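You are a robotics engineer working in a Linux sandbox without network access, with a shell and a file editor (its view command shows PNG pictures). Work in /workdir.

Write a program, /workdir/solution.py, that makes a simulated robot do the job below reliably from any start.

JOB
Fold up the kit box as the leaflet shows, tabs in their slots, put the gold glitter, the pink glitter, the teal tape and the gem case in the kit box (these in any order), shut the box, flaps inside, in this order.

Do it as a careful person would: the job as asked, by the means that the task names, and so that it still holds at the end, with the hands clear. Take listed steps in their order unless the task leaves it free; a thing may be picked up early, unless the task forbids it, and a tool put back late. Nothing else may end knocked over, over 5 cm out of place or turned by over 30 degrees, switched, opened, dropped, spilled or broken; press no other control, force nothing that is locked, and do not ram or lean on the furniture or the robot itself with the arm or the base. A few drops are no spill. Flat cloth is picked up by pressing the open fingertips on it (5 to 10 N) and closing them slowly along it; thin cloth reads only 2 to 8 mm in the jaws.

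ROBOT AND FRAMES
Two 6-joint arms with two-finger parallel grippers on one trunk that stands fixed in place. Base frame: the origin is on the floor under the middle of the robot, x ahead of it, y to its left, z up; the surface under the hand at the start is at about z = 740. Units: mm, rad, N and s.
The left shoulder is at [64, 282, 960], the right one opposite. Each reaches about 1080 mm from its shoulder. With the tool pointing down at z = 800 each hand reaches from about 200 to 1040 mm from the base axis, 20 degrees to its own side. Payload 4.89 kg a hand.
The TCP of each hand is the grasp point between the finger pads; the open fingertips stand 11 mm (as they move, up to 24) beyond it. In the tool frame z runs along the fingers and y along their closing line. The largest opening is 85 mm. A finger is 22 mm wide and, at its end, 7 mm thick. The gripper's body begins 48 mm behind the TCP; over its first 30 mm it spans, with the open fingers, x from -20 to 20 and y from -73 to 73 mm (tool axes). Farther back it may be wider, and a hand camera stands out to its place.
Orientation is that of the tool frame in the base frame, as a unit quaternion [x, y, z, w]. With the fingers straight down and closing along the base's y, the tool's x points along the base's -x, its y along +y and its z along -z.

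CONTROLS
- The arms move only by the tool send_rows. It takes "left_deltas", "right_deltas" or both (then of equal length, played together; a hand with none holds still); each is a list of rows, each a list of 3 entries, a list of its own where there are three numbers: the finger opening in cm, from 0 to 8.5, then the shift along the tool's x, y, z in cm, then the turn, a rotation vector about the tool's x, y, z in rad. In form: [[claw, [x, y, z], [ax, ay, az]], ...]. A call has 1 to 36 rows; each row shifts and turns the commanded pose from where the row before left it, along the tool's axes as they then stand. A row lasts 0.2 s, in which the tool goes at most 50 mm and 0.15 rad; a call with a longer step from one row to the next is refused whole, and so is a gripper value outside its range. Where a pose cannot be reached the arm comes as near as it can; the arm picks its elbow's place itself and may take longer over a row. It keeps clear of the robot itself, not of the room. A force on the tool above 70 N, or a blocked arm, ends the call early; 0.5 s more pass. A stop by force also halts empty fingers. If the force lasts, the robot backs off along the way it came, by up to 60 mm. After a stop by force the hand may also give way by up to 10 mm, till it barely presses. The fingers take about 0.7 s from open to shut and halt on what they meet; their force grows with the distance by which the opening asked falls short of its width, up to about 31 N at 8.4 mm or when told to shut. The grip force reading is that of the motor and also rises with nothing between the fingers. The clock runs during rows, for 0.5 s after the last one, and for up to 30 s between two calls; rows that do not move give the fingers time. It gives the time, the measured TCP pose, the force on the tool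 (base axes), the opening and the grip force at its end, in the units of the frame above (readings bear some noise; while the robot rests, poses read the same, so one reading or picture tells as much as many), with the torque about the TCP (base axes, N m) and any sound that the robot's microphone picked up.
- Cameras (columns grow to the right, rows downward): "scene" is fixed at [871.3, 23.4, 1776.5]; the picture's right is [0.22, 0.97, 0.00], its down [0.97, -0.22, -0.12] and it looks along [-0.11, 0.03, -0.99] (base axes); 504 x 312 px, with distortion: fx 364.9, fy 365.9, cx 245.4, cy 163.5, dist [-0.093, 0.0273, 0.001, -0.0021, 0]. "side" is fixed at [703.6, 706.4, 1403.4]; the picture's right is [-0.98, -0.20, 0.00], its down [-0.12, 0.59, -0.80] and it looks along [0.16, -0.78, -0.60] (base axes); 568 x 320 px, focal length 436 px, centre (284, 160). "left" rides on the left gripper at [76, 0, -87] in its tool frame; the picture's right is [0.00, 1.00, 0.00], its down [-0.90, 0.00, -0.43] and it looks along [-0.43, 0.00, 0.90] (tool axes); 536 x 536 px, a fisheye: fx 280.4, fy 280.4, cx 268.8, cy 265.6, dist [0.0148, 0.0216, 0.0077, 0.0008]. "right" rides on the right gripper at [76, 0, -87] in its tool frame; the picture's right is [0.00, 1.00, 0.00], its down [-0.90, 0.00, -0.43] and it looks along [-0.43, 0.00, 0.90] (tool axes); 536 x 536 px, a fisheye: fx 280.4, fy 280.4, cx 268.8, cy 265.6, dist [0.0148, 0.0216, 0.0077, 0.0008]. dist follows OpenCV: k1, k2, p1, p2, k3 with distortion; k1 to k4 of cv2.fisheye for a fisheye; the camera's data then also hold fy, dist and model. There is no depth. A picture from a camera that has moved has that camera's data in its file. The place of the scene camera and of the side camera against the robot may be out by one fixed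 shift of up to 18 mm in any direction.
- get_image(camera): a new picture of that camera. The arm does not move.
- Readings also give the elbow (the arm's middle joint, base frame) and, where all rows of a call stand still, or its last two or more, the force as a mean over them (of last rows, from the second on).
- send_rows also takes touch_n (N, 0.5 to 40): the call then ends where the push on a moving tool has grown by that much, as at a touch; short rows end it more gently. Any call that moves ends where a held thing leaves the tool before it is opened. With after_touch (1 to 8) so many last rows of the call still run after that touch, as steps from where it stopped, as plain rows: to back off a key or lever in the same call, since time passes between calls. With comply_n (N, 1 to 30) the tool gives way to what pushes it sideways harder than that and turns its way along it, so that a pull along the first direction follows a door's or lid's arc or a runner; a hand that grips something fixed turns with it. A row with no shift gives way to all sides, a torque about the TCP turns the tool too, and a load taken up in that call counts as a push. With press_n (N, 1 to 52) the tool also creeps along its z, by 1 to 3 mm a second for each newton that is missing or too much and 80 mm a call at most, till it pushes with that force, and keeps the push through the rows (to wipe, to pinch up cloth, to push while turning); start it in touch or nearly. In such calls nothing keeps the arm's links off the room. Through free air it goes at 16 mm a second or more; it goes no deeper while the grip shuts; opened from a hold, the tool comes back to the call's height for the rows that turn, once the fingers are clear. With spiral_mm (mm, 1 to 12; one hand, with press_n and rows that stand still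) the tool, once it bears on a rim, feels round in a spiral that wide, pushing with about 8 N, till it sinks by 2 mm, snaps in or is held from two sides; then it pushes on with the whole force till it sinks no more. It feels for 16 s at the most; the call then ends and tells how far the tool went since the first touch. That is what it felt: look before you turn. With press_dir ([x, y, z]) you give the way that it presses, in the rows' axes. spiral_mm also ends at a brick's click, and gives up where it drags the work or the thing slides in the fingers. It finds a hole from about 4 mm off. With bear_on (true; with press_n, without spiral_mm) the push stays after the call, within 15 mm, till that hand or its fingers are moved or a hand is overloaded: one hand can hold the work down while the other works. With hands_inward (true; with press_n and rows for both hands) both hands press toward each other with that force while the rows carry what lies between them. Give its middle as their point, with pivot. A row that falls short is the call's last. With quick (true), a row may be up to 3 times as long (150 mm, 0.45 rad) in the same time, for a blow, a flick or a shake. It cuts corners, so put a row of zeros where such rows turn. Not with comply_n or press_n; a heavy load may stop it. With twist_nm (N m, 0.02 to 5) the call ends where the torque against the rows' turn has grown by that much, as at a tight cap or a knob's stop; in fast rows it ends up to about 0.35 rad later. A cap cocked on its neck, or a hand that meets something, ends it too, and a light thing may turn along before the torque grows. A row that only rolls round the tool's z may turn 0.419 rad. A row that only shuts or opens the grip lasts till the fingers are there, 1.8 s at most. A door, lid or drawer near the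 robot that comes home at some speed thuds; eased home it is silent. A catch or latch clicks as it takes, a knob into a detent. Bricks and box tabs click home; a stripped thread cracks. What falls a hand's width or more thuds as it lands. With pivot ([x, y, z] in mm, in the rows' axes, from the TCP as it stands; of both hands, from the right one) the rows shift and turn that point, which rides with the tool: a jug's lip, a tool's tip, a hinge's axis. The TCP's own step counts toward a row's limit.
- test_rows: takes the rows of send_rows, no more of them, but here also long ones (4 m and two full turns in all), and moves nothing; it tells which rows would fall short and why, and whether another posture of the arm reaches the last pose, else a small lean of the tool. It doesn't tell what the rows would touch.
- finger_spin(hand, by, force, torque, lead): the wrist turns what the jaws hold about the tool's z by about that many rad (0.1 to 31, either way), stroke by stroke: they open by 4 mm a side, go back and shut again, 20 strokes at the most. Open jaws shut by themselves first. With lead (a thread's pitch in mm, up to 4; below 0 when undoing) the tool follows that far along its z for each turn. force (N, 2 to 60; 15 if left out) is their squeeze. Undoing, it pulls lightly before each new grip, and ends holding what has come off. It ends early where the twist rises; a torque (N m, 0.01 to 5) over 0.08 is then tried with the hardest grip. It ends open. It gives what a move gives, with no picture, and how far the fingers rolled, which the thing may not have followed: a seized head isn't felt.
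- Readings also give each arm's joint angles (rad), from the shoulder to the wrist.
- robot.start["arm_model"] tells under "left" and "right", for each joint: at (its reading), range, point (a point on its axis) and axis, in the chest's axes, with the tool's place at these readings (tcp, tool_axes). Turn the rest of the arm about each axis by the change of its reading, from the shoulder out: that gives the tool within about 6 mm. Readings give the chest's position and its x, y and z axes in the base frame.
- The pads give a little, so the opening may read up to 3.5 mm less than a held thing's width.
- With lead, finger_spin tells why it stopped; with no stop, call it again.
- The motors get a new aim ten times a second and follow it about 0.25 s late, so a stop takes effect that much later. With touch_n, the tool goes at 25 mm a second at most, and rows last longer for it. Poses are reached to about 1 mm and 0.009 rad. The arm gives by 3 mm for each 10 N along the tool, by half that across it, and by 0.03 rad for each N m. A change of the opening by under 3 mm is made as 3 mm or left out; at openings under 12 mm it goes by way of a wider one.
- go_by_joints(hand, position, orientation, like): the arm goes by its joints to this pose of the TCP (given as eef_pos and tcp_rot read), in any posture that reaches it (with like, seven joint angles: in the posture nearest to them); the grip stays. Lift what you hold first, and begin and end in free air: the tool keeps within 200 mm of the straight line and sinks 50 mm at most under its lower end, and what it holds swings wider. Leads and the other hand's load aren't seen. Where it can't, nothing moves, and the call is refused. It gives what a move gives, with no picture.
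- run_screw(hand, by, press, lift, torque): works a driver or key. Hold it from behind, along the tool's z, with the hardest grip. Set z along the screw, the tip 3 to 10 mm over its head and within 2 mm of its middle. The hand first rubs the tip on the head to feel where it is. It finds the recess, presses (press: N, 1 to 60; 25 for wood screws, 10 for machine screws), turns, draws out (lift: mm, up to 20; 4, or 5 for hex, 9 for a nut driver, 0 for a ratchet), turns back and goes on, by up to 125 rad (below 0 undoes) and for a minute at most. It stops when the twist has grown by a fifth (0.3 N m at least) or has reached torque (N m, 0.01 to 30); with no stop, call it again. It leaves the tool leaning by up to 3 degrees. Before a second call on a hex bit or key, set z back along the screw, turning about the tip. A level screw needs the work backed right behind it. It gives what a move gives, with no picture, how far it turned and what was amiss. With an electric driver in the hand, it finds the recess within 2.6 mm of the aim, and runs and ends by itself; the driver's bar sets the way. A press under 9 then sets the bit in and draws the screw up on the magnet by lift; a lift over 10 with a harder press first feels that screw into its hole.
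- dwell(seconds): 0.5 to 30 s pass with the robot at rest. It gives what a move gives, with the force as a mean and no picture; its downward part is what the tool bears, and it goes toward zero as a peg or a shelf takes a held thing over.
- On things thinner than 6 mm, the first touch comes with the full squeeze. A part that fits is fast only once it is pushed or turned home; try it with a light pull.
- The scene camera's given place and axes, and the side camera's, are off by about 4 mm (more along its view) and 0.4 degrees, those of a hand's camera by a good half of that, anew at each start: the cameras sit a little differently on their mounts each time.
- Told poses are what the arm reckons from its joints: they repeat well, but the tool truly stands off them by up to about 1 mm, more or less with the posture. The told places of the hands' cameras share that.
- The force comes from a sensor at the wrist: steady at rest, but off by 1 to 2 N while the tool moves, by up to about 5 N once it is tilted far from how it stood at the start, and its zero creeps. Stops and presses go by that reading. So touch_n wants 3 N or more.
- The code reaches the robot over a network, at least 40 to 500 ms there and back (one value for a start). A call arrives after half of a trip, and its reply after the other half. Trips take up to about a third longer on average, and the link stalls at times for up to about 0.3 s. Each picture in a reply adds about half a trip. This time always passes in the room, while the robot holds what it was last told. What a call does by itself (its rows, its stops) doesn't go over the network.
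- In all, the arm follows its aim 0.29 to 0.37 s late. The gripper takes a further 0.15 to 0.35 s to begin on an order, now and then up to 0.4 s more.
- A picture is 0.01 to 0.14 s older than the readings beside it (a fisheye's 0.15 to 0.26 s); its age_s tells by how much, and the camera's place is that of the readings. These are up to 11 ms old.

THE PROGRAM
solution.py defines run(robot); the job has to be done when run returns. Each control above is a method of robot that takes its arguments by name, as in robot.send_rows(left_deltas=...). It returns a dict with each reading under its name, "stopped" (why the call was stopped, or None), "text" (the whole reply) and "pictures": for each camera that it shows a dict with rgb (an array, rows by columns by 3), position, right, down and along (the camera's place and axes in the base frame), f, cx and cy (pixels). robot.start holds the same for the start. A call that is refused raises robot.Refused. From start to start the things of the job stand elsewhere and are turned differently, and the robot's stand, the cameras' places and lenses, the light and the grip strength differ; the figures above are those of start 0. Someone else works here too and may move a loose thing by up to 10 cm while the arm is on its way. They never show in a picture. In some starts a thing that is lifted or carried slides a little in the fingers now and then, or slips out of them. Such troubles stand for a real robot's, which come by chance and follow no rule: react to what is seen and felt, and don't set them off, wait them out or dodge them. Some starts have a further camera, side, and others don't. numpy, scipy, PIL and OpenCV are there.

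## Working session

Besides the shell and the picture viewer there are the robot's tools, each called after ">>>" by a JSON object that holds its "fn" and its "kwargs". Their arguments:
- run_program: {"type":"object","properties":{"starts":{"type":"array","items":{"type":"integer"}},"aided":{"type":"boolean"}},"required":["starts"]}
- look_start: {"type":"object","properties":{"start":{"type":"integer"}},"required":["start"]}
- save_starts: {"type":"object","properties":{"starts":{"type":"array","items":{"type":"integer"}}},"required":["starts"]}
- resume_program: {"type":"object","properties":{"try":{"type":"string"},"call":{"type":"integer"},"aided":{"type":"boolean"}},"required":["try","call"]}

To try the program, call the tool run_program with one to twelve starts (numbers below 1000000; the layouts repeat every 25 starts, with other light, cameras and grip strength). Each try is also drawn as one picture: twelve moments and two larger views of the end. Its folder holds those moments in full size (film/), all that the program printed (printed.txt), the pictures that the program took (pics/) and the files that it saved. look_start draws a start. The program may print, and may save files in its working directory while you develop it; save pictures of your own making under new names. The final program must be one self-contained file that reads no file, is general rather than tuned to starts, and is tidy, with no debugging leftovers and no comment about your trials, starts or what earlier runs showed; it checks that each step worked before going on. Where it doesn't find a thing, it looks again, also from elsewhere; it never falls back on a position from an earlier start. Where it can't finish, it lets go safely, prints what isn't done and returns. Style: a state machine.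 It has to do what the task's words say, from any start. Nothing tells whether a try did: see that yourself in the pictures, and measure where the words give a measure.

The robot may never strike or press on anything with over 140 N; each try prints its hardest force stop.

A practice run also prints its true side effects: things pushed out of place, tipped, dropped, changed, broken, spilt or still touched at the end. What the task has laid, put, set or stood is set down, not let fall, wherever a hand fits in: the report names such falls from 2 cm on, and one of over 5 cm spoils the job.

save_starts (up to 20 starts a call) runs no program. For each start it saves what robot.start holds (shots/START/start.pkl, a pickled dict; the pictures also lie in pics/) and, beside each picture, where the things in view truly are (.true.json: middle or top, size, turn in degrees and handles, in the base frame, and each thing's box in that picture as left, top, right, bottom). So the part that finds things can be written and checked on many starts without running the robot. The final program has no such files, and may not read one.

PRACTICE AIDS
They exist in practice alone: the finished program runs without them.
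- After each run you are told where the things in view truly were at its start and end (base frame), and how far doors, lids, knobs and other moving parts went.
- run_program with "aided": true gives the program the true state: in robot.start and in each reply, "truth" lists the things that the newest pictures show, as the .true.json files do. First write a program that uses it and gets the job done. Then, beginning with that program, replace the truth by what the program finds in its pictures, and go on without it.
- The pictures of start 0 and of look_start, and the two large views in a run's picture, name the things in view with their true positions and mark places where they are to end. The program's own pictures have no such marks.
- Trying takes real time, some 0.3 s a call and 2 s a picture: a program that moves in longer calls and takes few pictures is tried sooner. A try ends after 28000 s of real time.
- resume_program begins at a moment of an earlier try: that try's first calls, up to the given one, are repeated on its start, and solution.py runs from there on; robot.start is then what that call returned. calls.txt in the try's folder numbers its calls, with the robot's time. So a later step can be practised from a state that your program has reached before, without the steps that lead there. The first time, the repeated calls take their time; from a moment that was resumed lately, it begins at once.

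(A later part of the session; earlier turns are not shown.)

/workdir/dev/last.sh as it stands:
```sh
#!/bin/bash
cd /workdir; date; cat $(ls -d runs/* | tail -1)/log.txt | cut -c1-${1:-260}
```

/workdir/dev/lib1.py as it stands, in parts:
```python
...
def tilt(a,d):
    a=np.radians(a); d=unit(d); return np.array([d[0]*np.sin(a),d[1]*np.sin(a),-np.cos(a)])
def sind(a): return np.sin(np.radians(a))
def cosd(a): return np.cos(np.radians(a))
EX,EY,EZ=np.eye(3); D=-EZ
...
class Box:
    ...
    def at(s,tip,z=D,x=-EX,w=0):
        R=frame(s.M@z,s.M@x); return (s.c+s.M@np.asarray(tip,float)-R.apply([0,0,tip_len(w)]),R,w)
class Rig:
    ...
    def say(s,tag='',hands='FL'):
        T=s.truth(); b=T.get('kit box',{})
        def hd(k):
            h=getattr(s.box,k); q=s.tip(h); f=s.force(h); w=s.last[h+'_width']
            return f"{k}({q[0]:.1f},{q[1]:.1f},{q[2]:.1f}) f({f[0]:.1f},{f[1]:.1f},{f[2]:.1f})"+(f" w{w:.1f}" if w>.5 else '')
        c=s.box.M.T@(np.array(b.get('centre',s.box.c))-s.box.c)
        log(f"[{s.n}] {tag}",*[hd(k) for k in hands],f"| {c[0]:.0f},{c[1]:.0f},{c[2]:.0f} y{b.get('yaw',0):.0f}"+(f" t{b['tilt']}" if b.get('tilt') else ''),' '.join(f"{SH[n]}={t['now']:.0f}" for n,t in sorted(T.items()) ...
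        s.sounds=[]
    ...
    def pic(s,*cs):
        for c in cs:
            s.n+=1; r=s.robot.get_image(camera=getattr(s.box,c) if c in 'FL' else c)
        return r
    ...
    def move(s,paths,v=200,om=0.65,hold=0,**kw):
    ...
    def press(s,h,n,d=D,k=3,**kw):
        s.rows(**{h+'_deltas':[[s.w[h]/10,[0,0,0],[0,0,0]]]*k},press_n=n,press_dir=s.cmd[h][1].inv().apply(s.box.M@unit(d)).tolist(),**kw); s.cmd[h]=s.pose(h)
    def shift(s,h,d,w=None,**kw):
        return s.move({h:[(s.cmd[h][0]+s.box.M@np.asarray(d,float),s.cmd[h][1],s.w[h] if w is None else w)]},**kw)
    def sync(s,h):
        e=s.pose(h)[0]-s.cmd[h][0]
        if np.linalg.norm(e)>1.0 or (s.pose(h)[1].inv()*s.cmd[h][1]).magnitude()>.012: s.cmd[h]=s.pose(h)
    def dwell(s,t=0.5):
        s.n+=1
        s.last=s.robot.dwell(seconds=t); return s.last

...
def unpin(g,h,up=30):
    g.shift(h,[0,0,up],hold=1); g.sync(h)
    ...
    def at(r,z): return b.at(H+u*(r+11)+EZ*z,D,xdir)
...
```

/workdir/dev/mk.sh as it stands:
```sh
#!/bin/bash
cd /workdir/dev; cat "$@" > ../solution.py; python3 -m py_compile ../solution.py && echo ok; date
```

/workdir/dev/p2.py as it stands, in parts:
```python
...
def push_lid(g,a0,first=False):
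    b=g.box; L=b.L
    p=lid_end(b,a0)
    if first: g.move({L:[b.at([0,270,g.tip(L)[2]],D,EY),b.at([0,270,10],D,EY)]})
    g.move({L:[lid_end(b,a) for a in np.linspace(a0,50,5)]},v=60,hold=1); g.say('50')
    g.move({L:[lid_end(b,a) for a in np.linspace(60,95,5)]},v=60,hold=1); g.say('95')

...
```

```bash
cd /workdir; cat dev/p2.py; echo -------; cat dev/e6.py; echo ------; cat dev/e4.py; echo -----; cat dev/cam.py
```

```text
def lift_edge(g,h,H,u,Lp,xdir,top=32,N=17,high=90,extra=2.5):
    """returns the crease's place as felt, and the table's height"""
    b=g.box; H=np.array([*H,0.])
    def at(r,z): return b.at(H+u*(r+12)+EZ*z,D,xdir)
    g.move({h:[at(Lp+9,high),at(Lp+9,5)]},hold=1); g.sync(h); f0=g.force(h)
    g.move({h:[at(Lp+9,-5)]},v=8,touch_n=3); z0=g.tip(h)[2]
    r=Lp-4; g.move({h:[at(Lp+9,z0-.6),at(r,z0-.6)]},v=25,hold=1)
    for i in range(5):
        f=(g.force(h)-f0)@u
        if f>N-1.5: break
        r-=min(5,(N-f)/1.7); g.move({h:[at(r,z0-.6)]},v=25,hold=1)
    g.say(f'edge r={r:.1f} z0={z0:.1f}'); t=g.tip(h); e=(t-H)@u-12; dz=t[2]-z0
    g.move({h:[at(r-Lp*(1-cosd(a))-extra*min(1,a/25),z0+Lp*sind(a)-(Lp-r)*.25*sind(a)) for a in np.linspace(0,top,7)[1:]]},v=25,hold=1); g.say('lifted')
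    g.move({h:[at(Lp+9,z0+Lp*sind(top)),at(Lp+9,z0+1.5)]},v=100,hold=1); g.say('let go')
    return H+u*(e-Lp)
def fold_panel(g,h,H,u,Lp,xdir,a1,wait,top=32,flat=0):
    H=lift_edge(g,h,H,u,Lp,xdir,top)[:2]
    at=sweep(g,h,H,u,Lp,xdir,top/3,a1,Lp-12,0)
    if flat: g.press(h,flat,k=4,bear_on=True); g.say('flat')
    g.dwell(wait)
    g.move({h:[at(a) for a in np.linspace(a1,70,6)[1:]]},v=100)
    g.shift(h,u*15+EZ*65,hold=1); g.sync(h); g.say('released')
def fold_ear(g,h,sx,sy,a1=150,wait=8,r=42,z=18,lean=0):
    b=g.box; H=np.array([sx*86.5,sy*63.2,z]); Z=tilt(lean,-sy*EY)
    def at(a,gap=0):
        d=np.array([-sx*sind(a),sy*cosd(a),0]); n=np.array([sx*cosd(a),sy*sind(a),0])
        corner=np.array([11*np.sign(n[0])*min(1,abs(n[0])*3),8*np.sign(n[1])*min(1,abs(n[1])*3),0])
        return H+d*r+n*(1.5+gap)+corner
    p=at(0,22)
    g.move({h:[b.at([p[0],p[1],85],Z),b.at(p,Z)]},hold=1); g.sync(h)
    g.move({h:[b.at(at(a),Z) for a in np.linspace(0,a1,16)]},v=50,hold=1); g.say(f'ear {a1}')
    if wait: g.dwell(wait)
    g.move({h:[b.at(at(a),Z) for a in np.linspace(a1,65,6)[1:]]},v=100)
    g.shift(h,[0,0,67],hold=1); g.say('released')
def raise_back(g):
    b=g.box; F,L=b.F,b.L
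    def W(a,w,up=0):
        return b.at([-81,66.5+125*cosd(a)-(20+up)*sind(a),1.5+125*sind(a)+(20+up)*cosd(a)],tilt(20-a,-EY),EY,w)
    g.move({F:[b.at([0,-63,85],D,-EX,30)],L:[W(0,30,70)]})
    g.move({F:[b.at([0,-63,25],D,-EX,30)],L:[W(0,30)]},hold=1)
    g.w[F]=g.w[L]=0; g.move({F:[(*g.cmd[F],0)],L:[(*g.cmd[L],0)]},hold=3); g.say('pinched')
    k=tip_len(0)-tip_len(30)
    g.move({L:[W(a,0,-k) for a in(0,10,20,30,40)]},v=60,hold=1); g.say('40')
    g.move({L:[W(a,0,-k) for a in(30,20)]},v=60,hold=1); g.say('20')
    g.shift(L,[0,0,0],w=30,hold=3); g.say('open'); g.shift(L,[0,0,70])
    push_lid(g,12,True)
    g.dwell(5)
    g.move({L:[lid_end(b,a) for a in np.linspace(90,40,6)]+[b.at([0,260,130],D,EY)]},v=100,hold=1); g.say('released')
def lid_end(b,a): return b.at([0,66.5+174.5*cosd(a)+11,max(3,174*sind(a)-22)],D,EY)
def push_lid(g,a0,first=False):
    b=g.box; L=b.L
    p=lid_end(b,a0)
    if first: g.move({L:[b.at([0,270,g.tip(L)[2]],D,EY),b.at([0,270,10],D,EY)]})
    g.move({L:[lid_end(b,a) for a in np.linspace(a0,50,5)]},v=60,hold=1); g.say('50')
    g.move({L:[lid_end(b,a) for a in np.linspace(60,95,5)]},v=60,hold=1); g.say('95')

def shut(g):
    b=g.box; F,L=b.F,b.L
    g.shift(F,[0,0,0],w=30,hold=3); g.shift(F,[0,0,55])
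    Z=tilt(30,EY)
    g.move({F:[b.at([0,-70,85],Z,-EY),b.at([0,-54,64],Z,-EY)]},hold=1); g.sync(F); g.press(F,15,k=5,bear_on=True); g.say('pin')
    g.move({L:[b.at([0,230,90],D,EY)]}); push_lid(g,38)
    def A(p,r): return b.at([0,66.5-r*sind(p)+1.5*cosd(p)+11,51.5+r*cosd(p)+1.5*sind(p)],tilt(0,-EY),EY)
    for ps in((15,25),(35,47)):
        g.move({L:[A(p,np.interp(p,[10,45],[100,55])) for p in ps]},v=50,hold=1); g.say(f'lid {ps[-1]}')
    g.shift(F,[0,-45,25],hold=1); g.sync(F); g.say('F off')
    g.move({L:[A(62,45)]},v=30,hold=1); g.say('lid 62')
    def G(y,z,l=0): return b.at([0,y-11,z],tilt(l,-EY),-EY)
    g.move({F:[G(-95,72)]},hold=1); g.say('ready'); g.pic('side','F')
    for y,z in((-78,69),(-70,64),(-62,60),(-55,57),(-49,57)):
        g.move({F:[G(y,z)]},v=30,hold=1); g.say('push')
    g.pic('side','F')
    for p in(68,72,76):
        g.move({L:[A(p,45)]},v=20,hold=1); g.say(f'lid {p}')
    g.move({F:[G(-80,60)]},v=50,hold=1); g.say('F off')
    for p in(82,90):
        g.move({L:[A(p,45)]},v=20,hold=1); g.say(f'lid {p}')
    g.press(L,15,k=4,bear_on=True); g.say('pressed'); g.dwell(15); g.say('held')
    unpin(g,L,60); g.say('off'); g.dwell(10); g.say('later'); g.pic('side','L','F')
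-------
def run(robot):
    g=Rig(robot); b=g.box; F,L=b.F,b.L
    g.move({L:[b.at([120,260,95]),b.at([0,303,95],D,EY)]})
    fold_panel(g,L,(0,239.6),EY,42.4,EY,115,.5)
    unpin(g,F,95); g.say('unpin'); g.locate()
    raise_back(g); g.locate(); shut(g)
------
def run(robot):
    g=Rig(robot); b=g.box; F,L=b.F,b.L; g.holder=L
    for sx in(-1,1):
        b=g.locate()
        pin(g,L,(-sx*18,15),EY,via=80 if sx<0 else 35); g.say('pin'); b=g.locate()
        fold_panel(g,F,(sx*86.5,-5),sx*EX,50,-EX,147,10)
        unpin(g,L); g.say('unpin')
    b=g.locate()
    pin(g,L,(0,45),EY,force=25,via=35); g.say('pin'); b=g.locate()
    g.pic('side')
    for sx in(-1,1):
        fold_ear(g,F,sx,-1)
    g.pic('side','F')
-----
import numpy as np, cv2, json
from PIL import Image
def load(path):
    c=json.load(open(path[:-4]+'.json')); c={k:(np.array(v) if isinstance(v,list) else v) for k,v in c.items()}
    c['rgb']=np.array(Image.open(path).convert('RGB')); return c
def project(c,P):
    d=np.asarray(P,float)-c['position']; x,y,z=d@c['right'],d@c['down'],d@c['along']
    if c.get('model')=='fisheye':
        r=np.hypot(x,y)+1e-9; t=np.arctan2(r,z); k=c['dist']; t2=t*t
        s=t*(1+t2*(k[0]+t2*(k[1]+t2*(k[2]+t2*k[3]))))/r; u,v=x*s,y*s
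    else:
        z=np.maximum(z,1e-3); u,v=x/z,y/z
        if 'dist' in c:
            k1,k2,p1,p2,k3=c['dist']; r2=u*u+v*v; g=1+r2*(k1+r2*(k2+r2*k3))
            u,v=u*g+2*p1*u*v+p2*(r2+2*u*u),v*g+p1*(r2+2*v*v)+2*p2*u*v
    return np.stack([c['cx']+c['f']*u,c['cy']+c.get('fy',c['f'])*v],-1)
def rect(c,cen,yaw,xr,yr,z,s):
    a=np.radians(yaw); X,Y=np.meshgrid(np.arange(xr[0],xr[1],1/s),np.arange(yr[0],yr[1],1/s),indexing='ij')
    P=np.stack([cen[0]+X*np.cos(a)-Y*np.sin(a),cen[1]+X*np.sin(a)+Y*np.cos(a),np.full(X.shape,z)],-1)
    uv=project(c,P).astype(np.float32); return cv2.remap(c['rgb'],uv[...,0],uv[...,1],cv2.INTER_CUBIC)
```

```bash
cd /workdir; cat runs/025_start0/log.txt | cut -c1-260; echo; cat runs/024_start0/log.txt | cut -c1-260; cat runs/025_start0/calls.txt | tail -40 | cut -c1-200
```

```text
[5] edge r=33.4 z0=-0.4 F(0.7,160.9,5.8) f(-1.3,-2.6,40.9) L(-0.1,293.1,-0.3) f(-1.4,18.6,4.2) | 0,0,2 y0 IW=88 LBE=91 LW=94 LS=90 RBE=90 RW=94 RS=90  
[6] lifted F(1.0,159.6,5.6) f(-0.4,-5.3,40.6) L(0.4,284.1,24.5) f(-2.4,20.6,10.9) | 0,-1,2 y-1 IW=88 LBE=91 LW=94 LS=90 FL=36 RBE=90 RW=94 RS=90  
[7] let go F(1.0,159.5,5.6) f(-0.9,-5.0,41.0) L(-0.1,303.3,0.8) f(0.3,-0.2,0.4) | 0,-1,2 y-1 IW=88 LBE=91 LW=94 LS=90 FL=13 RBE=90 RW=94 RS=90  
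[8] swept 115 F(1.0,159.5,5.6) f(-0.7,-4.9,40.9) L(0.3,239.2,30.3) f(-0.6,1.9,1.7) | 0,-1,2 y-1 IW=88 LBE=91 LW=94 LS=90 FL=113 RBE=90 RW=94 RS=90  
[11] released F(1.1,159.6,5.6) f(-0.8,-5.2,41.1) L(-0.2,280.4,94.6) f(0.9,-0.9,-0.8) | 0,-1,2 y-1 IW=88 LBE=91 LW=94 LS=90 FL=59 RBE=90 RW=94 RS=90  
[12] unpin F(-1.9,160.8,78.6) f(1.5,-0.1,-1.5) L(0.5,280.3,93.5) f(-0.1,-0.9,-0.2) | -1,-1,2 y-1 LBE=91 LW=94 LS=90 FL=59 RBE=90 RW=94 RS=90 WT=91  
[15] pinched F(0.6,-62.6,23.4) f(0.8,0.0,0.5) w9.5 L(-81.2,191.4,20.0) f(0.8,-0.1,1.1) w2.7 | 1,1,2 y-1 FW=90 IW=90 LFE=90 LW=90 LS=90 FL=59 RFE=90 RS=90 WT=91  
[16] 40 F(0.9,-64.0,23.4) f(1.4,-2.6,1.0) w9.5 L(-81.7,150.7,96.7) f(-0.3,3.4,-0.8) w2.7 | 1,0,3 y-1 t1 FW=90 IW=90 LFE=90 LW=90 LS=90 LID=4 FL=59 RFE=90 RS=90 WT=91  
[17] 20 F(0.5,-62.9,23.2) f(0.9,-0.8,0.3) w9.5 L(-81.5,177.6,61.7) f(0.1,0.5,-0.1) w2.7 | 1,1,2 y-1 FW=90 IW=90 LFE=90 LW=90 LS=90 FL=59 RFE=90 RS=90 WT=91  
[18] open F(0.5,-62.9,23.3) f(0.8,0.5,0.4) w9.5 L(-81.3,177.7,62.3) f(0.6,-0.4,0.3) w29.9 | -0,1,2 y-1 FW=90 IW=90 LFE=90 LW=90 LS=90 FL=59 RFE=90 RS=90 WT=91  
[21] 50 F(0.5,-63.1,23.1) f(0.8,-1.6,-0.1) w9.5 L(-0.9,190.4,111.0) f(0.3,1.3,0.6) | -0,1,2 y-1 FW=90 IW=90 LFE=90 LW=90 LS=90 LID=12 FL=60 RFE=90 RW=94 WT=90  
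[22] 95 F(0.5,-62.9,23.2) f(0.8,-0.7,-0.3) w9.5 L(-0.4,62.5,151.2) f(0.1,0.7,0.6) | -0,1,2 y-1 t1 FW=90 IW=90 LFE=90 LW=90 LS=90 LID=9 FL=60 RFE=90 RW=94 WT=90  
[24] released F(0.5,-62.7,23.3) f(0.4,-0.1,0.0) w9.5 L(-0.6,260.0,130.3) f(1.0,-1.0,-0.3) | -0,1,2 y-1 FW=90 IW=90 LBE=90 LFE=90 LS=90 FL=60 RFE=90 RS=90 WT=90  
[28] pin F(0.2,-53.9,58.2) f(-3.2,-0.4,15.8) L(-1.0,259.2,130.8) f(0.9,-0.9,0.5) | 0,0,1 y-1 FW=89 IW=90 LBE=90 LFE=90 LS=90 FL=60 RFE=90 RS=90 WT=89  
[30] 50 F(0.4,-54.0,58.2) f(-3.0,-0.0,15.7) L(-0.7,190.5,111.6) f(0.7,-0.4,0.1) | 1,0,2 y-1 FW=89 IW=90 LFE=90 LW=90 LS=90 FL=60 RFE=90 RW=94 WT=89  
[31] 95 F(0.7,-54.5,57.9) f(-2.2,-1.2,15.3) L(-1.2,62.4,151.8) f(0.9,0.5,0.7) | 1,0,3 y-1 t1 FW=90 IW=90 LFE=90 LW=90 LS=90 LID=8 FL=60 RFE=90 RW=94 WT=89  
[32] lid 25 F(0.8,-54.1,58.0) f(-1.6,-0.1,15.2) L(-0.6,45.2,125.4) f(0.8,0.4,2.1) | 1,0,2 y-1 FW=89 IW=90 LFE=90 LW=90 LS=90 LID=24 FL=59 RFE=90 RW=94 WT=89  
[33] lid 47 F(0.8,-54.0,58.0) f(-1.6,-0.0,15.1) L(-1.1,38.4,91.2) f(0.4,0.0,3.4) | 1,0,1 y-1 BW=90 FW=89 IW=90 LFE=90 LW=90 LID=45 FL=59 RFE=90 RW=94 WT=89  
[34] F off F(0.0,-98.6,75.2) f(2.1,-0.1,-1.8) L(-0.9,38.1,90.0) f(0.5,0.2,1.0) | 1,-85,1 y-1 BW=61 FW=89 IW=90 LFE=90 LW=90 LID=22 FL=59 RFE=90 RW=94 WT=89  
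[35] lid 62 F(-0.0,-98.3,75.0) f(2.2,-0.2,-1.9) L(-0.4,38.1,74.0) f(-0.3,-0.4,1.7) | 1,-86,1 y-1 BW=60 FW=89 IW=90 LFE=90 LW=90 LID=25 FL=73 RFE=90 RW=94 WT=89  
[36] ready F(0.2,-106.4,72.3) f(0.5,0.0,-0.1) L(-0.4,38.4,73.9) f(-0.4,0.2,0.7) | 1,-86,1 y-1 BW=60 FW=89 IW=90 LFE=90 LW=90 LID=25 FL=73 RFE=90 RW=94 WT=89  
[39] push F(0.0,-88.6,68.9) f(0.9,0.5,0.2) L(-0.4,38.2,73.9) f(-0.4,-0.2,1.3) | 1,-86,1 y-1 BW=60 FW=89 IW=90 LW=90 LS=90 LID=25 FL=73 RFE=90 RW=94 WT=89  
[40] push F(0.2,-81.1,63.9) f(0.6,0.1,0.0) L(-0.4,38.1,73.9) f(-0.2,-0.2,1.2) | 1,-86,1 y-1 BW=60 FW=89 IW=90 LBE=90 LW=90 LID=25 FL=73 RBE=90 RW=94 WT=89  
[41] push F(0.3,-73.1,60.8) f(1.2,-2.3,1.6) L(-0.3,39.1,73.5) f(-0.1,2.0,0.2) | 1,-86,1 y-1 BW=59 FW=89 IW=90 LBE=90 LW=90 LID=26 FL=74 RBE=90 RW=94 WT=89  
[42] push F(0.8,-67.3,59.0) f(1.3,-8.1,2.8) L(-0.1,41.0,72.2) f(0.6,7.2,0.3) | 1,-87,1 y-1 BW=57 FW=89 IW=90 LBE=90 LW=90 LID=27 FL=74 RBE=90 RW=94 WT=89  
[43] push F(1.6,-62.2,58.7) f(1.0,-11.8,2.5) L(0.7,41.9,72.3) f(0.6,10.9,1.0) | 1,-88,1 y-1 BW=56 IW=90 LBE=90 LW=90 LS=90 LID=27 FL=73 RBE=90 RW=94 WT=89  
[46] lid 68 F(1.1,-62.5,57.9) f(2.1,-13.2,0.2) L(1.1,39.4,70.5) f(-0.2,13.6,3.6) | 1,-89,1 y-1 BW=52 IW=90 LBE=90 LW=90 LS=90 LID=32 FL=70 RBE=90 RW=94 WT=89  
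[47] lid 72 F(1.2,-62.9,57.0) f(2.2,-14.2,-0.9) L(1.7,38.2,69.1) f(-1.2,14.7,5.8) | 1,-90,1 y-1 BW=49 IW=90 LBE=90 LW=90 LS=90 LID=36 FL=68 RBE=90 RW=94 WT=89  
[48] lid 76 F(0.9,-63.3,55.9) f(2.1,-14.7,-3.3) L(1.7,37.0,67.5) f(-1.7,15.5,8.0) | 1,-90,1 y-1 BW=46 IW=90 LBE=90 LW=90 LS=90 LID=40 FL=66 RBE=90 RW=94 WT=89  
[49] F off F(0.1,-90.7,60.2) f(0.7,0.5,0.1) L(-0.2,33.7,64.1) f(1.2,-0.7,2.6) | 1,-91,1 y-1 BW=52 FW=89 IW=91 LBE=90 LW=90 LS=90 LID=35 FL=82 RW=94 WT=89  
[50] lid 82 F(0.1,-90.6,60.2) f(0.5,0.4,-0.2) L(-0.2,32.8,59.9) f(0.9,0.3,3.5) | 1,-91,1 y-1 BW=53 FW=89 IW=91 LBE=90 LW=90 LID=35 FL=89 RBE=90 RW=94 WT=89  
[51] lid 90 F(0.1,-90.6,60.3) f(0.5,0.4,0.0) L(0.0,32.5,55.0) f(0.7,-0.2,5.1) | 1,-91,1 y-1 BW=48 FW=89 IW=91 LBE=90 LW=90 LID=41 FL=92 RBE=90 RW=94 WT=89  
[52] pressed F(0.1,-90.6,60.3) f(0.5,0.5,-0.1) L(-0.6,33.2,45.9) f(1.9,0.2,4.8) | 1,-90,7 y-1 t5 BW=39 FW=89 IW=91 LBE=90 LW=90 LID=58 FL=88 RBE=90 RW=94 WT=89  
[53] held F(0.1,-90.6,60.3) f(0.5,0.6,-0.3) L(-0.7,32.9,29.8) f(1.1,-0.4,3.5) | 1,-91,21 y-1 t17 BW=32 FW=89 IW=91 LBE=90 LW=90 LID=80 FL=86 RBE=90 RFE=90 WT=89  
[54] off F(0.1,-90.6,60.2) f(0.7,0.5,-0.1) L(-1.0,32.8,89.2) f(0.7,-0.5,-0.3) | 1,-94,1 y-1 FW=89 IW=91 LBE=90 LW=90 LS=90 LID=47 FL=60 RBE=90 RW=94 WT=89  
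[55] later F(0.1,-90.6,60.2) f(0.6,0.3,-0.3) L(-1.1,32.8,89.0) f(0.7,-0.2,-0.2) | 1,-94,1 y-1 FW=89 IW=91 LBE=90 LW=90 LS=90 LID=47 FL=60 RBE=90 RW=94 WT=89  

[3] pinched F(0.5,-63.2,24.2) f(0.7,0.5,-0.1) w9.5 L(-82.0,191.9,21.3) f(0.3,-1.1,0.9) w2.7 | -0,1,2 y-1 FW=90 IW=90 LFE=90 LW=90 LS=90 FL=104 RFE=90 RS=90 WT=91  
[4] 40 F(0.5,-64.3,24.8) f(1.3,-3.1,1.0) w9.5 L(-82.3,150.6,97.5) f(0.1,2.9,-1.2) w2.7 | 0,0,3 y0 t1 FW=90 IW=90 LFE=90 LW=90 LS=90 LID=6 FL=104 RFE=90 RS=90 WT=91  
[5] 20 F(0.4,-63.3,24.7) f(0.3,-0.3,0.2) w9.5 L(-82.1,177.7,63.0) f(0.5,-0.3,-0.2) w2.7 | -0,1,2 y-1 FW=90 IW=90 LFE=90 LW=90 LS=90 FL=104 RFE=90 RS=90 WT=90  
[6] open F(0.6,-63.4,24.7) f(0.2,0.7,0.1) w9.5 L(-82.1,177.6,63.5) f(0.5,-1.2,0.2) w29.9 | -0,1,2 y-1 FW=90 IW=90 LFE=90 LW=90 LS=90 FL=104 RFE=90 RS=90 WT=90  
[9] 50 F(0.6,-64.2,24.3) f(0.5,-1.8,0.0) w9.5 L(-1.0,190.1,112.0) f(0.5,2.0,0.3) | 1,0,2 y-1 FW=90 IW=90 LFE=90 LW=90 LS=90 LID=13 FL=104 RFE=90 RS=90 WT=90  
[10] 95 F(0.5,-63.7,24.4) f(0.4,-0.5,0.0) w9.5 L(-1.1,62.7,152.2) f(0.8,0.8,-0.2) | 1,0,2 y-1 FW=90 IW=90 LFE=90 LW=90 LS=90 LID=10 FL=104 RFE=90 RW=94 WT=90  
[12] released F(0.7,-63.3,24.7) f(0.7,-0.3,0.2) w9.5 L(-1.0,260.2,130.6) f(0.9,-1.1,0.1) | 1,1,2 y-1 FW=90 IW=90 LBE=91 LFE=90 LS=90 FL=104 RFE=90 RS=90 WT=90  
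[16] pin F(0.7,-60.2,53.8) f(-4.0,-1.0,17.6) L(-1.5,260.4,131.1) f(0.1,-0.5,0.1) | 1,0,1 y-1 FW=90 IW=90 LBE=90 LFE=90 LS=90 FL=104 RFE=90 RS=90 WT=89  
[18] 50 F(0.9,-60.2,53.8) f(-3.0,-0.7,17.3) L(-1.5,190.7,112.9) f(0.2,0.1,-0.8) | 1,0,2 y-1 FW=90 IW=90 LFE=90 LW=90 LS=90 FL=104 RFE=90 RW=94 WT=89  
[19] 95 F(1.2,-60.4,53.8) f(-2.1,-1.0,17.0) L(-1.3,62.9,152.6) f(1.5,0.4,0.4) | 1,0,3 y-1 t1 FW=90 IW=90 LFE=90 LW=90 LS=90 LID=8 FL=104 RFE=90 RW=94 WT=89  
[20] lid 25 F(1.3,-60.3,53.6) f(-2.0,-1.0,16.8) L(-1.1,40.1,139.1) f(0.3,0.3,1.3) | 1,0,2 y-1 FW=90 IW=90 LFE=90 LW=90 LS=90 LID=23 FL=104 RFE=90 RW=94 WT=89  
[21] lid 45 F(1.4,-60.1,53.7) f(-1.7,-0.7,16.7) L(-1.6,17.6,115.9) f(0.2,0.1,2.0) | 1,0,2 y-1 FW=89 IW=90 LFE=90 LW=90 LS=90 LID=44 FL=104 RFE=90 RW=94 WT=89  
[22] lid 55 F(1.4,-60.1,53.7) f(-1.3,-0.2,16.9) L(-1.5,9.4,102.9) f(1.1,-0.1,2.0) | 1,0,1 y-1 BW=90 FW=89 IW=90 LFE=90 LW=90 LID=53 FL=104 RFE=90 RW=94 WT=89  
[23] lid 62 F(1.5,-60.1,53.7) f(-1.2,-0.6,16.8) L(-1.6,4.5,93.9) f(0.2,-0.9,1.6) | 1,0,1 y-1 BW=90 FW=89 IW=90 LFE=90 LW=90 LID=60 FL=104 RFE=90 RW=94 WT=89  
[24] lid 68 F(1.5,-60.3,53.7) f(-1.3,-0.8,16.7) L(-1.5,-0.2,86.2) f(-0.8,0.7,1.8) | 1,0,2 y-1 BW=90 FW=90 IW=90 LFE=90 LW=90 LID=66 FL=104 RFE=90 RW=94 WT=89  
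[25] lid 74 F(1.5,-60.2,53.6) f(-1.4,-0.6,18.8) L(-1.3,-3.3,77.5) f(0.3,0.3,2.2) | 1,0,2 y-1 BW=90 FW=89 IW=90 LFE=90 LW=90 LID=72 FL=104 RFE=90 RW=94 WT=89  
[27] F off F(0.7,-85.1,69.1) f(1.6,-0.8,-2.2) L(-1.1,-3.2,77.1) f(0.9,-0.3,1.8) | 1,0,1 y-1 BW=90 FW=89 IW=90 LFE=90 LW=90 LID=73 FL=104 RFE=90 RW=94 WT=89  
[28] lid 80 F(0.7,-85.0,69.0) f(2.0,-0.6,-1.9) L(-1.1,-5.4,68.7) f(0.5,-1.1,1.9) | 1,0,1 y-1 BW=90 FW=89 IW=90 LFE=90 LW=90 LID=78 FL=103 RFE=90 RW=94 WT=89  
[29] lid 86 F(0.7,-85.0,69.0) f(1.9,-0.8,-2.1) L(-0.7,-6.6,59.7) f(0.7,-0.5,1.1) | 2,-1,1 y-1 BW=90 FW=89 IW=90 LFE=90 LW=90 LID=85 FL=103 RFE=90 RW=94 WT=89  
[30] lid 90 F(0.7,-85.0,69.0) f(1.9,-0.7,-2.1) L(-0.7,-6.8,53.8) f(0.4,-0.6,1.7) | 2,-1,1 y-1 BW=90 FW=89 IW=90 LFE=90 LW=90 LID=89 FL=103 RFE=90 RW=94 WT=89  
[31] pressed F(0.6,-85.0,69.1) f(2.1,-0.7,-2.1) L(-0.8,-6.8,48.5) f(-0.3,-0.2,6.1) | 2,-1,1 y-1 BW=90 FW=89 IW=90 LFE=90 LW=90 LID=93 FL=103 RFE=90 RW=94 WT=89  
[32] held F(0.5,-85.0,69.2) f(1.9,-0.7,-2.2) L(-0.6,-6.9,48.3) f(-0.6,0.1,9.6) | 2,-1,1 y-1 BW=90 FW=89 IW=90 LFE=90 LW=90 LID=93 FL=104 RFE=90 RW=94 WT=89  
[33] off F(0.7,-85.0,69.0) f(1.9,-0.6,-1.7) L(-0.7,-6.9,103.4) f(0.0,-0.5,0.7) | 2,-1,1 y-1 BW=84 FW=89 IW=90 LFE=90 LW=90 LID=67 FL=104 RFE=90 RW=94 WT=89  
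[34] later F(0.7,-85.0,69.0) f(2.1,-0.7,-1.7) L(-0.7,-6.9,103.3) f(0.1,-0.2,1.0) | 2,-1,1 y-1 BW=84 FW=89 IW=90 LFE=90 LW=90 LID=67 FL=104 RFE=90 RW=94 WT=89  
144 343.1 s send_rows
145 345.4 s send_rows
146 349.1 s send_rows
147 352.9 s send_rows
148 358.5 s dwell
149 362.4 s send_rows
150 364.3 s send_rows
151 365.4 s send_rows
152 369.1 s send_rows
153 370.7 s send_rows
154 371.8 s send_rows
155 373.9 s send_rows
156 377.8 s send_rows
157 379.5 s send_rows
158 381.1 s send_rows
159 382.4 s send_rows
160 383.9 s send_rows
161 385.8 s send_rows
162 385.9 s get_image
163 385.9 s get_image
164 387.5 s send_rows
165 388.8 s send_rows
166 390.0 s send_rows
167 391.3 s send_rows
168 392.4 s send_rows
169 392.5 s get_image
170 392.6 s get_image
171 393.9 s send_rows
172 395.0 s send_rows
173 396.0 s send_rows
174 397.7 s send_rows
175 399.0 s send_rows
176 400.3 s send_rows
177 401.8 s send_rows
178 417.3 s dwell
179 418.6 s send_rows
180 429.1 s dwell
181 429.2 s get_image
182 429.3 s get_image
183 429.4 s get_image
```

View /workdir/start0/pics/000_side.png

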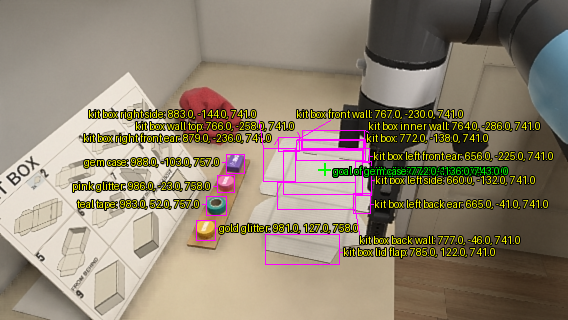

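```bash
cd /workdir/dev; cat > p3.py <<'E'

def shut(g):
    b=g.box; F,L=b.F,b.L
    g.shift(F,[0,0,0],w=30,hold=3); g.shift(F,[0,0,55])
    lam=45; Z=tilt(lam,EY)
    g.move({F:[b.at([0,-80,90],Z,-EY),b.at([0,-63+11*cosd(lam),57+11*sind(lam)],Z,-EY)]},hold=1); g.sync(F); g.press(F,12,k=5,bear_on=True); g.say('pin')
    g.move({L:[b.at([0,230,90],D,EY)]}); push_lid(g,38)
    def A(p,r=90):
        l=np.interp(p,[10,40],[0,25]); n=1.5+11*abs(sind(l-90+p))
        return b.at([0,66.5-r*sind(p)+n*cosd(p),51.5+r*cosd(p)+n*sind(p)],tilt(l,-EY),EY)
    for ps in((15,25),(35,45,54)):
        g.move({L:[A(p,np.interp(p,[10,45],[98,90])) for p in ps]},v=50,hold=1); g.say(f'lid {ps[-1]}')
    g.shift(F,[0,0,9],hold=1); g.say('F up')
    g.shift(F,[0,-55,5],hold=1); g.sync(F); g.say('F off')
    g.move({L:[A(60),A(65)]},v=30,hold=1); g.say('lid 65')
    def G(y,z,l=15): return b.at([0,y-11*cosd(l),z-11*sind(l)],tilt(l,EY),-EY)
    g.move({F:[G(-100,80)]},hold=1); g.say('ready'); g.pic('side','F')
    for y,z in((-75,79),(-65,76),(-56,73),(-48,70)):
        g.move({F:[G(y,z)]},v=30,hold=1); g.say('push')
    g.pic('side','F')
    for p,y,z in((70,-49,67),(75,-52,64)):
        g.move({L:[A(p)],F:[G(y,z)]},v=20,hold=1); g.say(f'lid {p}')
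    g.move({F:[G(-85,68)]},v=50,hold=1); g.say('F off')
    for p in(82,90,94):
        g.move({L:[A(p)]},v=20,hold=1); g.say(f'lid {p}')
    g.dwell(15); g.say('held')
    unpin(g,L,60); g.say('off'); g.dwell(10); g.say('later'); g.pic('side','L','F')
E
cat > e7.py <<'E'
def run(robot):
    g=Rig(robot); shut(g)
E
./mk.sh lib1.py p2.py p3.py e7.py
```

```text
ok
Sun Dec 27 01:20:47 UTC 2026
```

>>> {"fn": "resume_program", "kwargs": {"try": "025_start0", "call": 149, "aided": true}}

```text
start 0: the program ran to its end; ended at 432 s after 33 calls; force stops 0; side effects: kb box lid is still touched; picture: runs/026_start0/film.png
truly, at the start (base frame, mm): kit box middle [772.0, -138.0, 741.0], turned -3.0 degrees; gold glitter middle [981.0, 127.0, 758.0], turned -88.0 degrees; kit box inside top [772.0, -136.0, 743.0], turned -3.0 degrees; pink glitter middle [986.0, -23.0, 758.0], turned -88.0 degrees; teal tape middle [983.0, 52.0, 757.0], turned -88.0 degrees; gem case middle [988.0, -103.0, 757.0], turned -88.0 degrees; kit box left front ear middle [656.0, -225.0, 741.0], turned to -0.0 degrees (shut 90.0, open 0.0); kit box inner wall middle [764.0, -286.0, 741.0], turned to -0.0 degrees (shut 90.0, open 0.0); kit box wall top middle [766.0, -258.0, 741.0], turned to -0.0 degrees (shut 90.0, open 0.0); kit box front wall middle [767.0, -230.0, 741.0], turned to -0.0 degrees (shut 90.0, open 0.0); kit box left side middle [660.0, -132.0, 741.0], turned to -0.0 degrees (shut 90.0, open 0.0); kit box right front ear middle [879.0, -236.0, 741.0], turned to -0.0 degrees (shut 90.0, open 0.0); kit box left back ear middle [665.0, -41.0, 741.0], turned to 0.0 degrees (shut 90.0, open 0.0); kit box back wall middle [777.0, -46.0, 741.0],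 turned to -0.0 degrees (shut 90.0, open 0.0); kit box lid flap middle [785.0, 122.0, 741.0], turned to 0.0 degrees (shut 90.0, open 0.0); kit box right side middle [883.0, -144.0, 741.0], turned to -0.0 degrees (shut 90.0, open 0.0)
truly, at the end (base frame, mm): kit box middle [749.0, -90.0, 741.0], turned -1.0 degrees; gold glitter middle [981.0, 127.0, 758.0], turned -88.0 degrees; pink glitter middle [986.0, -23.0, 758.0], turned -88.0 degrees; teal tape middle [983.0, 52.0, 757.0], turned -88.0 degrees; gem case middle [988.0, -103.0, 757.0], turned -88.0 degrees; kit box lid flap middle [748.0, -147.0, 852.0], turned to 20.3 degrees (shut 90.0, open 0.0); kit box wall top middle [748.0, -153.0, 792.0], turned to 88.6 degrees (shut 90.0, open 0.0); kit box lid middle [749.0, -72.0, 820.0], turned to 67.7 degrees (shut 90.0, open 0.0); kit box front wall middle [748.0, -157.0, 767.0], turned to 89.4 degrees (shut 90.0, open 0.0); kit box left lid wing middle [667.0, -83.0, 805.0], turned to 90.2 degrees (shut 90.0, open 0.0); kit box right lid wing middle [830.0, -85.0, 806.0], turned to 93.5 degrees (shut 90.0, open 0.0); kit box left side middle [662.0, -89.0, 767.0], turned to 89.5 degrees (shut 90.0, open 0.0); kit box right side middle [836.0, -91.0, 767.0], turned to 89.5 degrees (shut 90.0, open 0.0); kit box back wall middle [750.0, -21.0, 767.0], turned to 84.0 degrees (shut 90.0, open 0.0); goods board middle [984.0, 12.0, 744.0], turned -88.0 degrees; red t-shirt middle [1128.0, -287.0, 772.0], its own corners (two of the hem, then the upper outer ends) [[1041.0, -296.0, 741.0], [1113.0, -280.0, 741.0], [1175.0, -383.0, 741.0], [1071.0, -210.0, 741.0]], the middle of its top edge [1216.0, -310.0, 742.0], 21% lying open
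truly, parts that move: kit box left front ear turns from 90 (shut) to 0 (open) degrees: -0 at the start, -0 to -0 on the way, -0 at the end; kit box inner wall turns from 90 (shut) to 0 (open) degrees: -0 at the start, -0 to 90.6 on the way, 90.6 at the end; kit box wall top turns from 90 (shut) to 0 (open) degrees: -0 at the start, -0 to 91.1 on the way, 88.6 at the end; kit box front wall turns from 90 (shut) to 0 (open) degrees: -0 at the start, -0 to 89.4 on the way, 89.4 at the end; kit box left side turns from 90 (shut) to 0 (open) degrees: -0 at the start, -0 to 89.6 on the way, 89.5 at the end; kit box right front ear turns from 90 (shut) to 0 (open) degrees: -0 at the start, -0 to 90 on the way, 89.6 at the end; kit box left back ear turns from 90 (shut) to 0 (open) degrees: 0 at the start, 0 to 90.7 on the way, 90.4 at the end; kit box back wall turns from 90 (shut) to 0 (open) degrees: -0 at the start, -0.2 to 90.5 on the way, 84 at the end
```

```bash
/workdir/dev/last.sh
```

```text
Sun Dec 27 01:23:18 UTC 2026
[4] pin F(0.2,-55.5,60.4) f(-1.2,-0.6,11.6) L(-0.7,259.2,130.7) f(0.4,-1.2,0.5) | 0,0,2 y-1 IW=90 LBE=90 LW=90 LS=90 FL=60 RBE=90 RFE=90 RS=90 WT=89  
[6] 50 F(0.3,-55.6,60.4) f(-1.0,-0.5,11.6) L(-0.5,190.4,111.4) f(0.5,0.1,0.4) | 1,0,2 y-1 IW=90 LBE=90 LW=90 LS=90 FL=60 RFE=90 RW=94 RS=90 WT=89  
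[7] 95 F(0.6,-56.2,60.4) f(-0.7,-1.8,11.1) L(-1.2,62.7,152.1) f(0.8,0.5,0.8) | 1,0,3 y-1 t1 BW=90 IW=90 LW=90 LS=90 LID=7 FL=60 RFE=90 RW=94 RS=90 WT=89  
[8] lid 25 F(0.8,-56.3,60.4) f(0.0,-2.1,11.2) L(-0.5,35.8,142.0) f(-0.1,0.8,1.4) | 1,0,3 y-1 t1 BW=90 IW=90 LW=90 LS=90 LID=23 FL=60 RFE=90 RW=94 RS=90 WT=89  
[9] lid 54 F(0.9,-56.2,60.4) f(0.9,-1.4,12.7) L(-0.4,-4.4,106.9) f(0.1,0.0,1.3) | 1,0,2 y-1 t1 BW=90 IW=90 LW=90 LS=90 LID=53 FL=60 RFE=90 RW=94 RS=90 WT=89  
[10] F up F(-0.1,-55.2,62.4) f(2.4,-1.0,-2.7) L(0.1,-4.3,107.0) f(0.3,-0.8,2.4) | 1,-5,1 y-1 BW=90 IW=90 LW=90 LS=90 LID=52 FL=60 RFE=90 RW=94 RS=90 WT=89  
[11] F off F(-0.4,-110.1,68.0) f(1.8,-0.5,-2.5) L(-0.0,-4.2,107.0) f(-0.3,-1.1,1.7) | 1,-7,1 y-1 BW=90 IW=90 LBE=90 LW=90 LID=51 FL=59 RBE=90 RFE=90 RW=94 WT=89  
[12] lid 65 F(-0.4,-110.5,67.9) f(2.1,-0.6,-2.7) L(0.0,-14.6,90.6) f(1.0,-0.6,2.1) | 1,-8,1 y-1 BW=90 IW=90 LBE=90 LW=90 LID=62 FL=59 RBE=90 RFE=90 RW=94 WT=89  
[13] ready F(0.4,-110.8,77.2) f(1.3,-0.3,-1.0) L(-0.0,-14.4,90.6) f(0.5,0.0,2.3) | 1,-9,1 y-1 BW=90 IW=90 LBE=90 LW=90 LID=62 FL=59 RBE=90 RFE=90 RW=94 WT=89  
[16] push F(0.4,-88.2,74.4) f(2.8,-6.5,-0.7) L(0.6,-12.4,94.4) f(-1.5,5.7,8.0) | 1,-9,1 y-1 BW=90 FW=89 IW=90 LW=90 LID=59 FL=76 RBE=90 RFE=90 RW=94 WT=89  
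[17] push F(0.6,-76.0,73.3) f(1.0,-1.7,-0.5) L(-0.1,-14.5,90.5) f(1.0,-0.5,1.4) | 1,-5,1 y-1 BW=90 FW=89 IW=90 LW=90 LS=90 LID=63 FL=91 RFE=90 RW=94 WT=89  
[18] push F(0.1,-66.7,70.2) f(1.2,-1.4,-0.8) L(-0.1,-14.4,90.8) f(0.7,-0.3,2.2) | 1,6,1 y-1 BW=90 FW=89 IW=90 LW=90 LS=90 LID=66 FL=86 RFE=90 RW=94 WT=89  
[19] push F(0.4,-59.2,67.4) f(1.3,-1.2,-0.7) L(-0.1,-14.5,90.6) f(1.3,-0.5,1.9) | 1,16,1 y-1 BW=90 FW=89 IW=90 LW=90 LS=90 LID=69 FL=82 RFE=90 RW=94 WT=89  
[22] lid 70 F(0.1,-60.4,64.2) f(1.2,-1.1,-1.1) L(-0.5,-17.1,84.1) f(0.9,-0.5,1.6) | 1,16,1 y-1 BW=90 FW=89 IW=90 LW=90 LS=90 LID=73 FL=74 RFE=90 RW=94 WT=89  
[23] lid 75 F(-0.1,-62.3,61.5) f(1.3,-0.3,-1.0) L(0.1,-19.6,78.1) f(0.4,-1.1,1.4) | 1,16,1 y-1 FW=89 IW=90 LW=90 LS=90 LID=77 FL=62 RFE=90 RW=94 RS=90 WT=89  
[24] F off F(0.4,-95.5,65.4) f(1.6,-0.1,-1.3) L(0.1,-19.4,78.6) f(0.6,-1.4,1.7) | 1,16,1 y-1 FW=89 IW=91 LW=90 LS=90 LID=77 FL=60 RFE=90 RW=94 RS=90 WT=89  
[25] lid 82 F(0.5,-95.4,65.4) f(1.4,0.0,-0.9) L(-0.2,-21.0,69.1) f(0.8,-1.0,2.3) | 1,16,1 y-1 FW=89 IW=91 LW=90 LS=90 LID=82 FL=54 RFE=90 RW=94 RS=90 WT=89  
[26] lid 90 F(0.3,-95.3,65.6) f(1.4,-0.2,-0.9) L(-0.3,-22.6,61.7) f(0.1,1.5,10.2) | 1,16,1 y-1 FW=89 IW=91 LW=90 LS=90 LID=87 FL=22 RFE=90 RW=94 RS=90 WT=89  
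[27] lid 94 F(0.2,-95.3,65.7) f(1.6,0.0,-1.2) L(-0.3,-22.6,59.2) f(-0.8,1.9,14.5) | 1,16,1 y-1 FW=89 IW=91 LW=90 LS=90 LID=88 FL=3 RFE=90 RW=94 RS=90 WT=89  
[28] held F(0.2,-95.3,65.6) f(1.7,-0.2,-0.9) L(0.0,-23.0,59.1) f(0.2,0.9,14.2) | 1,16,1 y-1 FW=89 IW=91 LW=90 LS=90 LID=88 FL=3 RFE=90 RW=94 RS=90 WT=89  
[29] off F(0.5,-95.3,65.3) f(1.0,-0.2,-0.9) L(-0.8,-23.8,112.1) f(0.5,-1.0,0.8) | 1,15,1 y-1 FW=89 IW=91 LW=90 LS=90 LID=68 FL=20 RFE=90 RW=94 RS=90 WT=89  
[30] later F(0.5,-95.4,65.4) f(1.1,-0.2,-1.2) L(-0.7,-23.8,112.0) f(0.4,-1.1,0.8) | 1,15,1 y-1 FW=89 IW=91 LW=90 LS=90 LID=68 FL=20 RFE=90 RW=94 RS=90 WT=89  
```

```bash
cd /workdir/dev; cat > p3.py <<'E'

def shut(g):
    b=g.box; F,L=b.F,b.L; W=80; WF=40
    g.shift(F,[0,0,0],w=WF,hold=3); g.shift(F,[0,0,55])
    def G(y,z,l=15): return b.at([0,y-11*cosd(l),z-11*sind(l)],tilt(l,EY),-EY,WF)
    def front(y,z,l=42): return b.at([0,y+(W/2+7)*cosd(l),z-(W/2+7)*sind(l)],tilt(l,-EY),-EX,W)
    def wall(a): return front(66.5+155*cosd(a)+1.5*sind(a),1.5+155*sind(a)-1.5*cosd(a))
    def lid(p,r): return front(66.5-r*sind(p)+1.5*cosd(p),51.5+r*cosd(p)+1.5*sind(p))
    def clamp(p):
        l=np.degrees(np.arccos((1.8*cosd(p)-10.5*sind(p)-1.5)/W))-p
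        return b.at([0,68.3-W/2*cosd(l),41+W/2*sind(l)],tilt(l,-EY),-EX,W)
    g.move({F:[G(-70,100,45),G(-47.4,72.6,45)],L:[front(240,130),wall(32)]},hold=1); g.sync(F); g.press(F,12,k=5,bear_on=True); g.say('pin')
    g.move({L:[wall(a) for a in(45,60,75,88)]},v=60,hold=1); g.say('wall')
    g.move({L:[lid(10,100),lid(25,95),lid(40,90),clamp(54)]},v=50,hold=1); g.say('lid 54')
    g.shift(F,[0,0,9],hold=1); g.say('F up')
    g.shift(F,[0,-60,5],hold=1); g.sync(F); g.say('F off')
    g.move({L:[clamp(62)]},v=30,hold=1); g.say('lid 62')
    g.move({F:[G(-105,105),G(-78,112)]},hold=1); g.say('ready'); g.pic('side','F')
    for y,z in((-68,96),(-62,88),(-56,83),(-49,80)):
        g.move({F:[G(y,z)]},v=30,hold=1); g.say('push')
    g.pic('side','F')
    for p,y,z in((66,-49,73),(70,-49,67),(76,-53,62)):
        g.move({L:[clamp(p)],F:[G(y,z)]},v=20,hold=1); g.say(f'lid {p}')
    g.move({F:[G(-85,68)]},v=50,hold=1); g.say('F off')
    for p in(82,90,94):
        g.move({L:[clamp(p)]},v=20,hold=1); g.say(f'lid {p}')
    g.dwell(15); g.say('held')
    g.shift(L,[0,8,60],hold=1); g.say('off'); g.dwell(10); g.say('later'); g.pic('side','L','F')
E
./mk.sh lib1.py p2.py p3.py e7.py
```

```text
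ok
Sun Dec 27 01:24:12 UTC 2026
```

>>> {"fn": "resume_program", "kwargs": {"try": "025_start0", "call": 149, "aided": true}}

```text
start 0: the program ran to its end; ended at 426 s after 31 calls; force stops 0; side effects: none; picture: runs/027_start0/film.png
truly, at the start (base frame, mm): kit box middle [772.0, -138.0, 741.0], turned -3.0 degrees; gold glitter middle [981.0, 127.0, 758.0], turned -88.0 degrees; kit box inside top [772.0, -136.0, 743.0], turned -3.0 degrees; pink glitter middle [986.0, -23.0, 758.0], turned -88.0 degrees; teal tape middle [983.0, 52.0, 757.0], turned -88.0 degrees; gem case middle [988.0, -103.0, 757.0], turned -88.0 degrees; kit box left front ear middle [656.0, -225.0, 741.0], turned to -0.0 degrees (shut 90.0, open 0.0); kit box inner wall middle [764.0, -286.0, 741.0], turned to -0.0 degrees (shut 90.0, open 0.0); kit box wall top middle [766.0, -258.0, 741.0], turned to -0.0 degrees (shut 90.0, open 0.0); kit box front wall middle [767.0, -230.0, 741.0], turned to -0.0 degrees (shut 90.0, open 0.0); kit box left side middle [660.0, -132.0, 741.0], turned to -0.0 degrees (shut 90.0, open 0.0); kit box right front ear middle [879.0, -236.0, 741.0], turned to -0.0 degrees (shut 90.0, open 0.0); kit box left back ear middle [665.0, -41.0, 741.0], turned to 0.0 degrees (shut 90.0, open 0.0); kit box back wall middle [777.0, -46.0, 741.0], turned to -0.0 degrees (shut 90.0, open 0.0); kit box lid flap middle [785.0, 122.0, 741.0], turned to 0.0 degrees (shut 90.0, open 0.0); kit box right side middle [883.0, -144.0, 741.0], turned to -0.0 degrees (shut 90.0, open 0.0)
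truly, at the end (base frame, mm): kit box middle [748.0, -111.0, 741.0], turned -1.0 degrees; gold glitter middle [981.0, 127.0, 758.0], turned -88.0 degrees; pink glitter middle [986.0, -23.0, 758.0], turned -88.0 degrees; teal tape middle [983.0, 52.0, 757.0], turned -88.0 degrees; gem case middle [988.0, -103.0, 757.0], turned -88.0 degrees; kit box wall top middle [748.0, -174.0, 792.0], turned to 88.6 degrees (shut 90.0, open 0.0); kit box front wall middle [747.0, -177.0, 767.0], turned to 89.4 degrees (shut 90.0, open 0.0); kit box inner wall middle [748.0, -170.0, 767.0], turned to 90.6 degrees (shut 90.0, open 0.0); kit box lid flap middle [748.0, -166.0, 765.0], turned to 84.6 degrees (shut 90.0, open 0.0); kit box lid middle [748.0, -103.0, 789.0], turned to 95.1 degrees (shut 90.0, open 0.0); kit box left front ear middle [690.0, -173.0, 767.0], turned to 89.6 degrees (shut 90.0, open 0.0); kit box back wall middle [749.0, -43.0, 767.0], turned to 87.6 degrees (shut 90.0, open 0.0); kit box left lid wing middle [666.0, -105.0, 770.0], turned to 90.2 degrees (shut 90.0, open 0.0); kit box left side middle [662.0, -110.0, 767.0], turned to 89.7 degrees (shut 90.0, open 0.0); kit box right side middle [835.0, -112.0, 767.0], turned to 89.7 degrees (shut 90.0, open 0.0); goods board middle [984.0, 12.0, 744.0], turned -88.0 degrees
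truly, parts that move: kit box left front ear turns from 90 (shut) to 0 (open) degrees: -0 at the start, -0 to 89.6 on the way, 89.6 at the end; kit box inner wall turns from 90 (shut) to 0 (open) degrees: -0 at the start, -0 to 90.6 on the way, 90.6 at the end; kit box wall top turns from 90 (shut) to 0 (open) degrees: -0 at the start, -0 to 90.2 on the way, 88.6 at the end; kit box front wall turns from 90 (shut) to 0 (open) degrees: -0 at the start, -0 to 89.5 on the way, 89.4 at the end; kit box left side turns from 90 (shut) to 0 (open) degrees: -0 at the start, -0 to 89.7 on the way, 89.7 at the end; kit box right front ear turns from 90 (shut) to 0 (open) degrees: -0 at the start, -0 to -0 on the way, -0 at the end; kit box left back ear turns from 90 (shut) to 0 (open) degrees: 0 at the start, 0 to 90.5 on the way, 90.4 at the end; kit box back wall turns from 90 (shut) to 0 (open) degrees: -0 at the start, -0 to 90.5 on the way, 87.6 at the end
```

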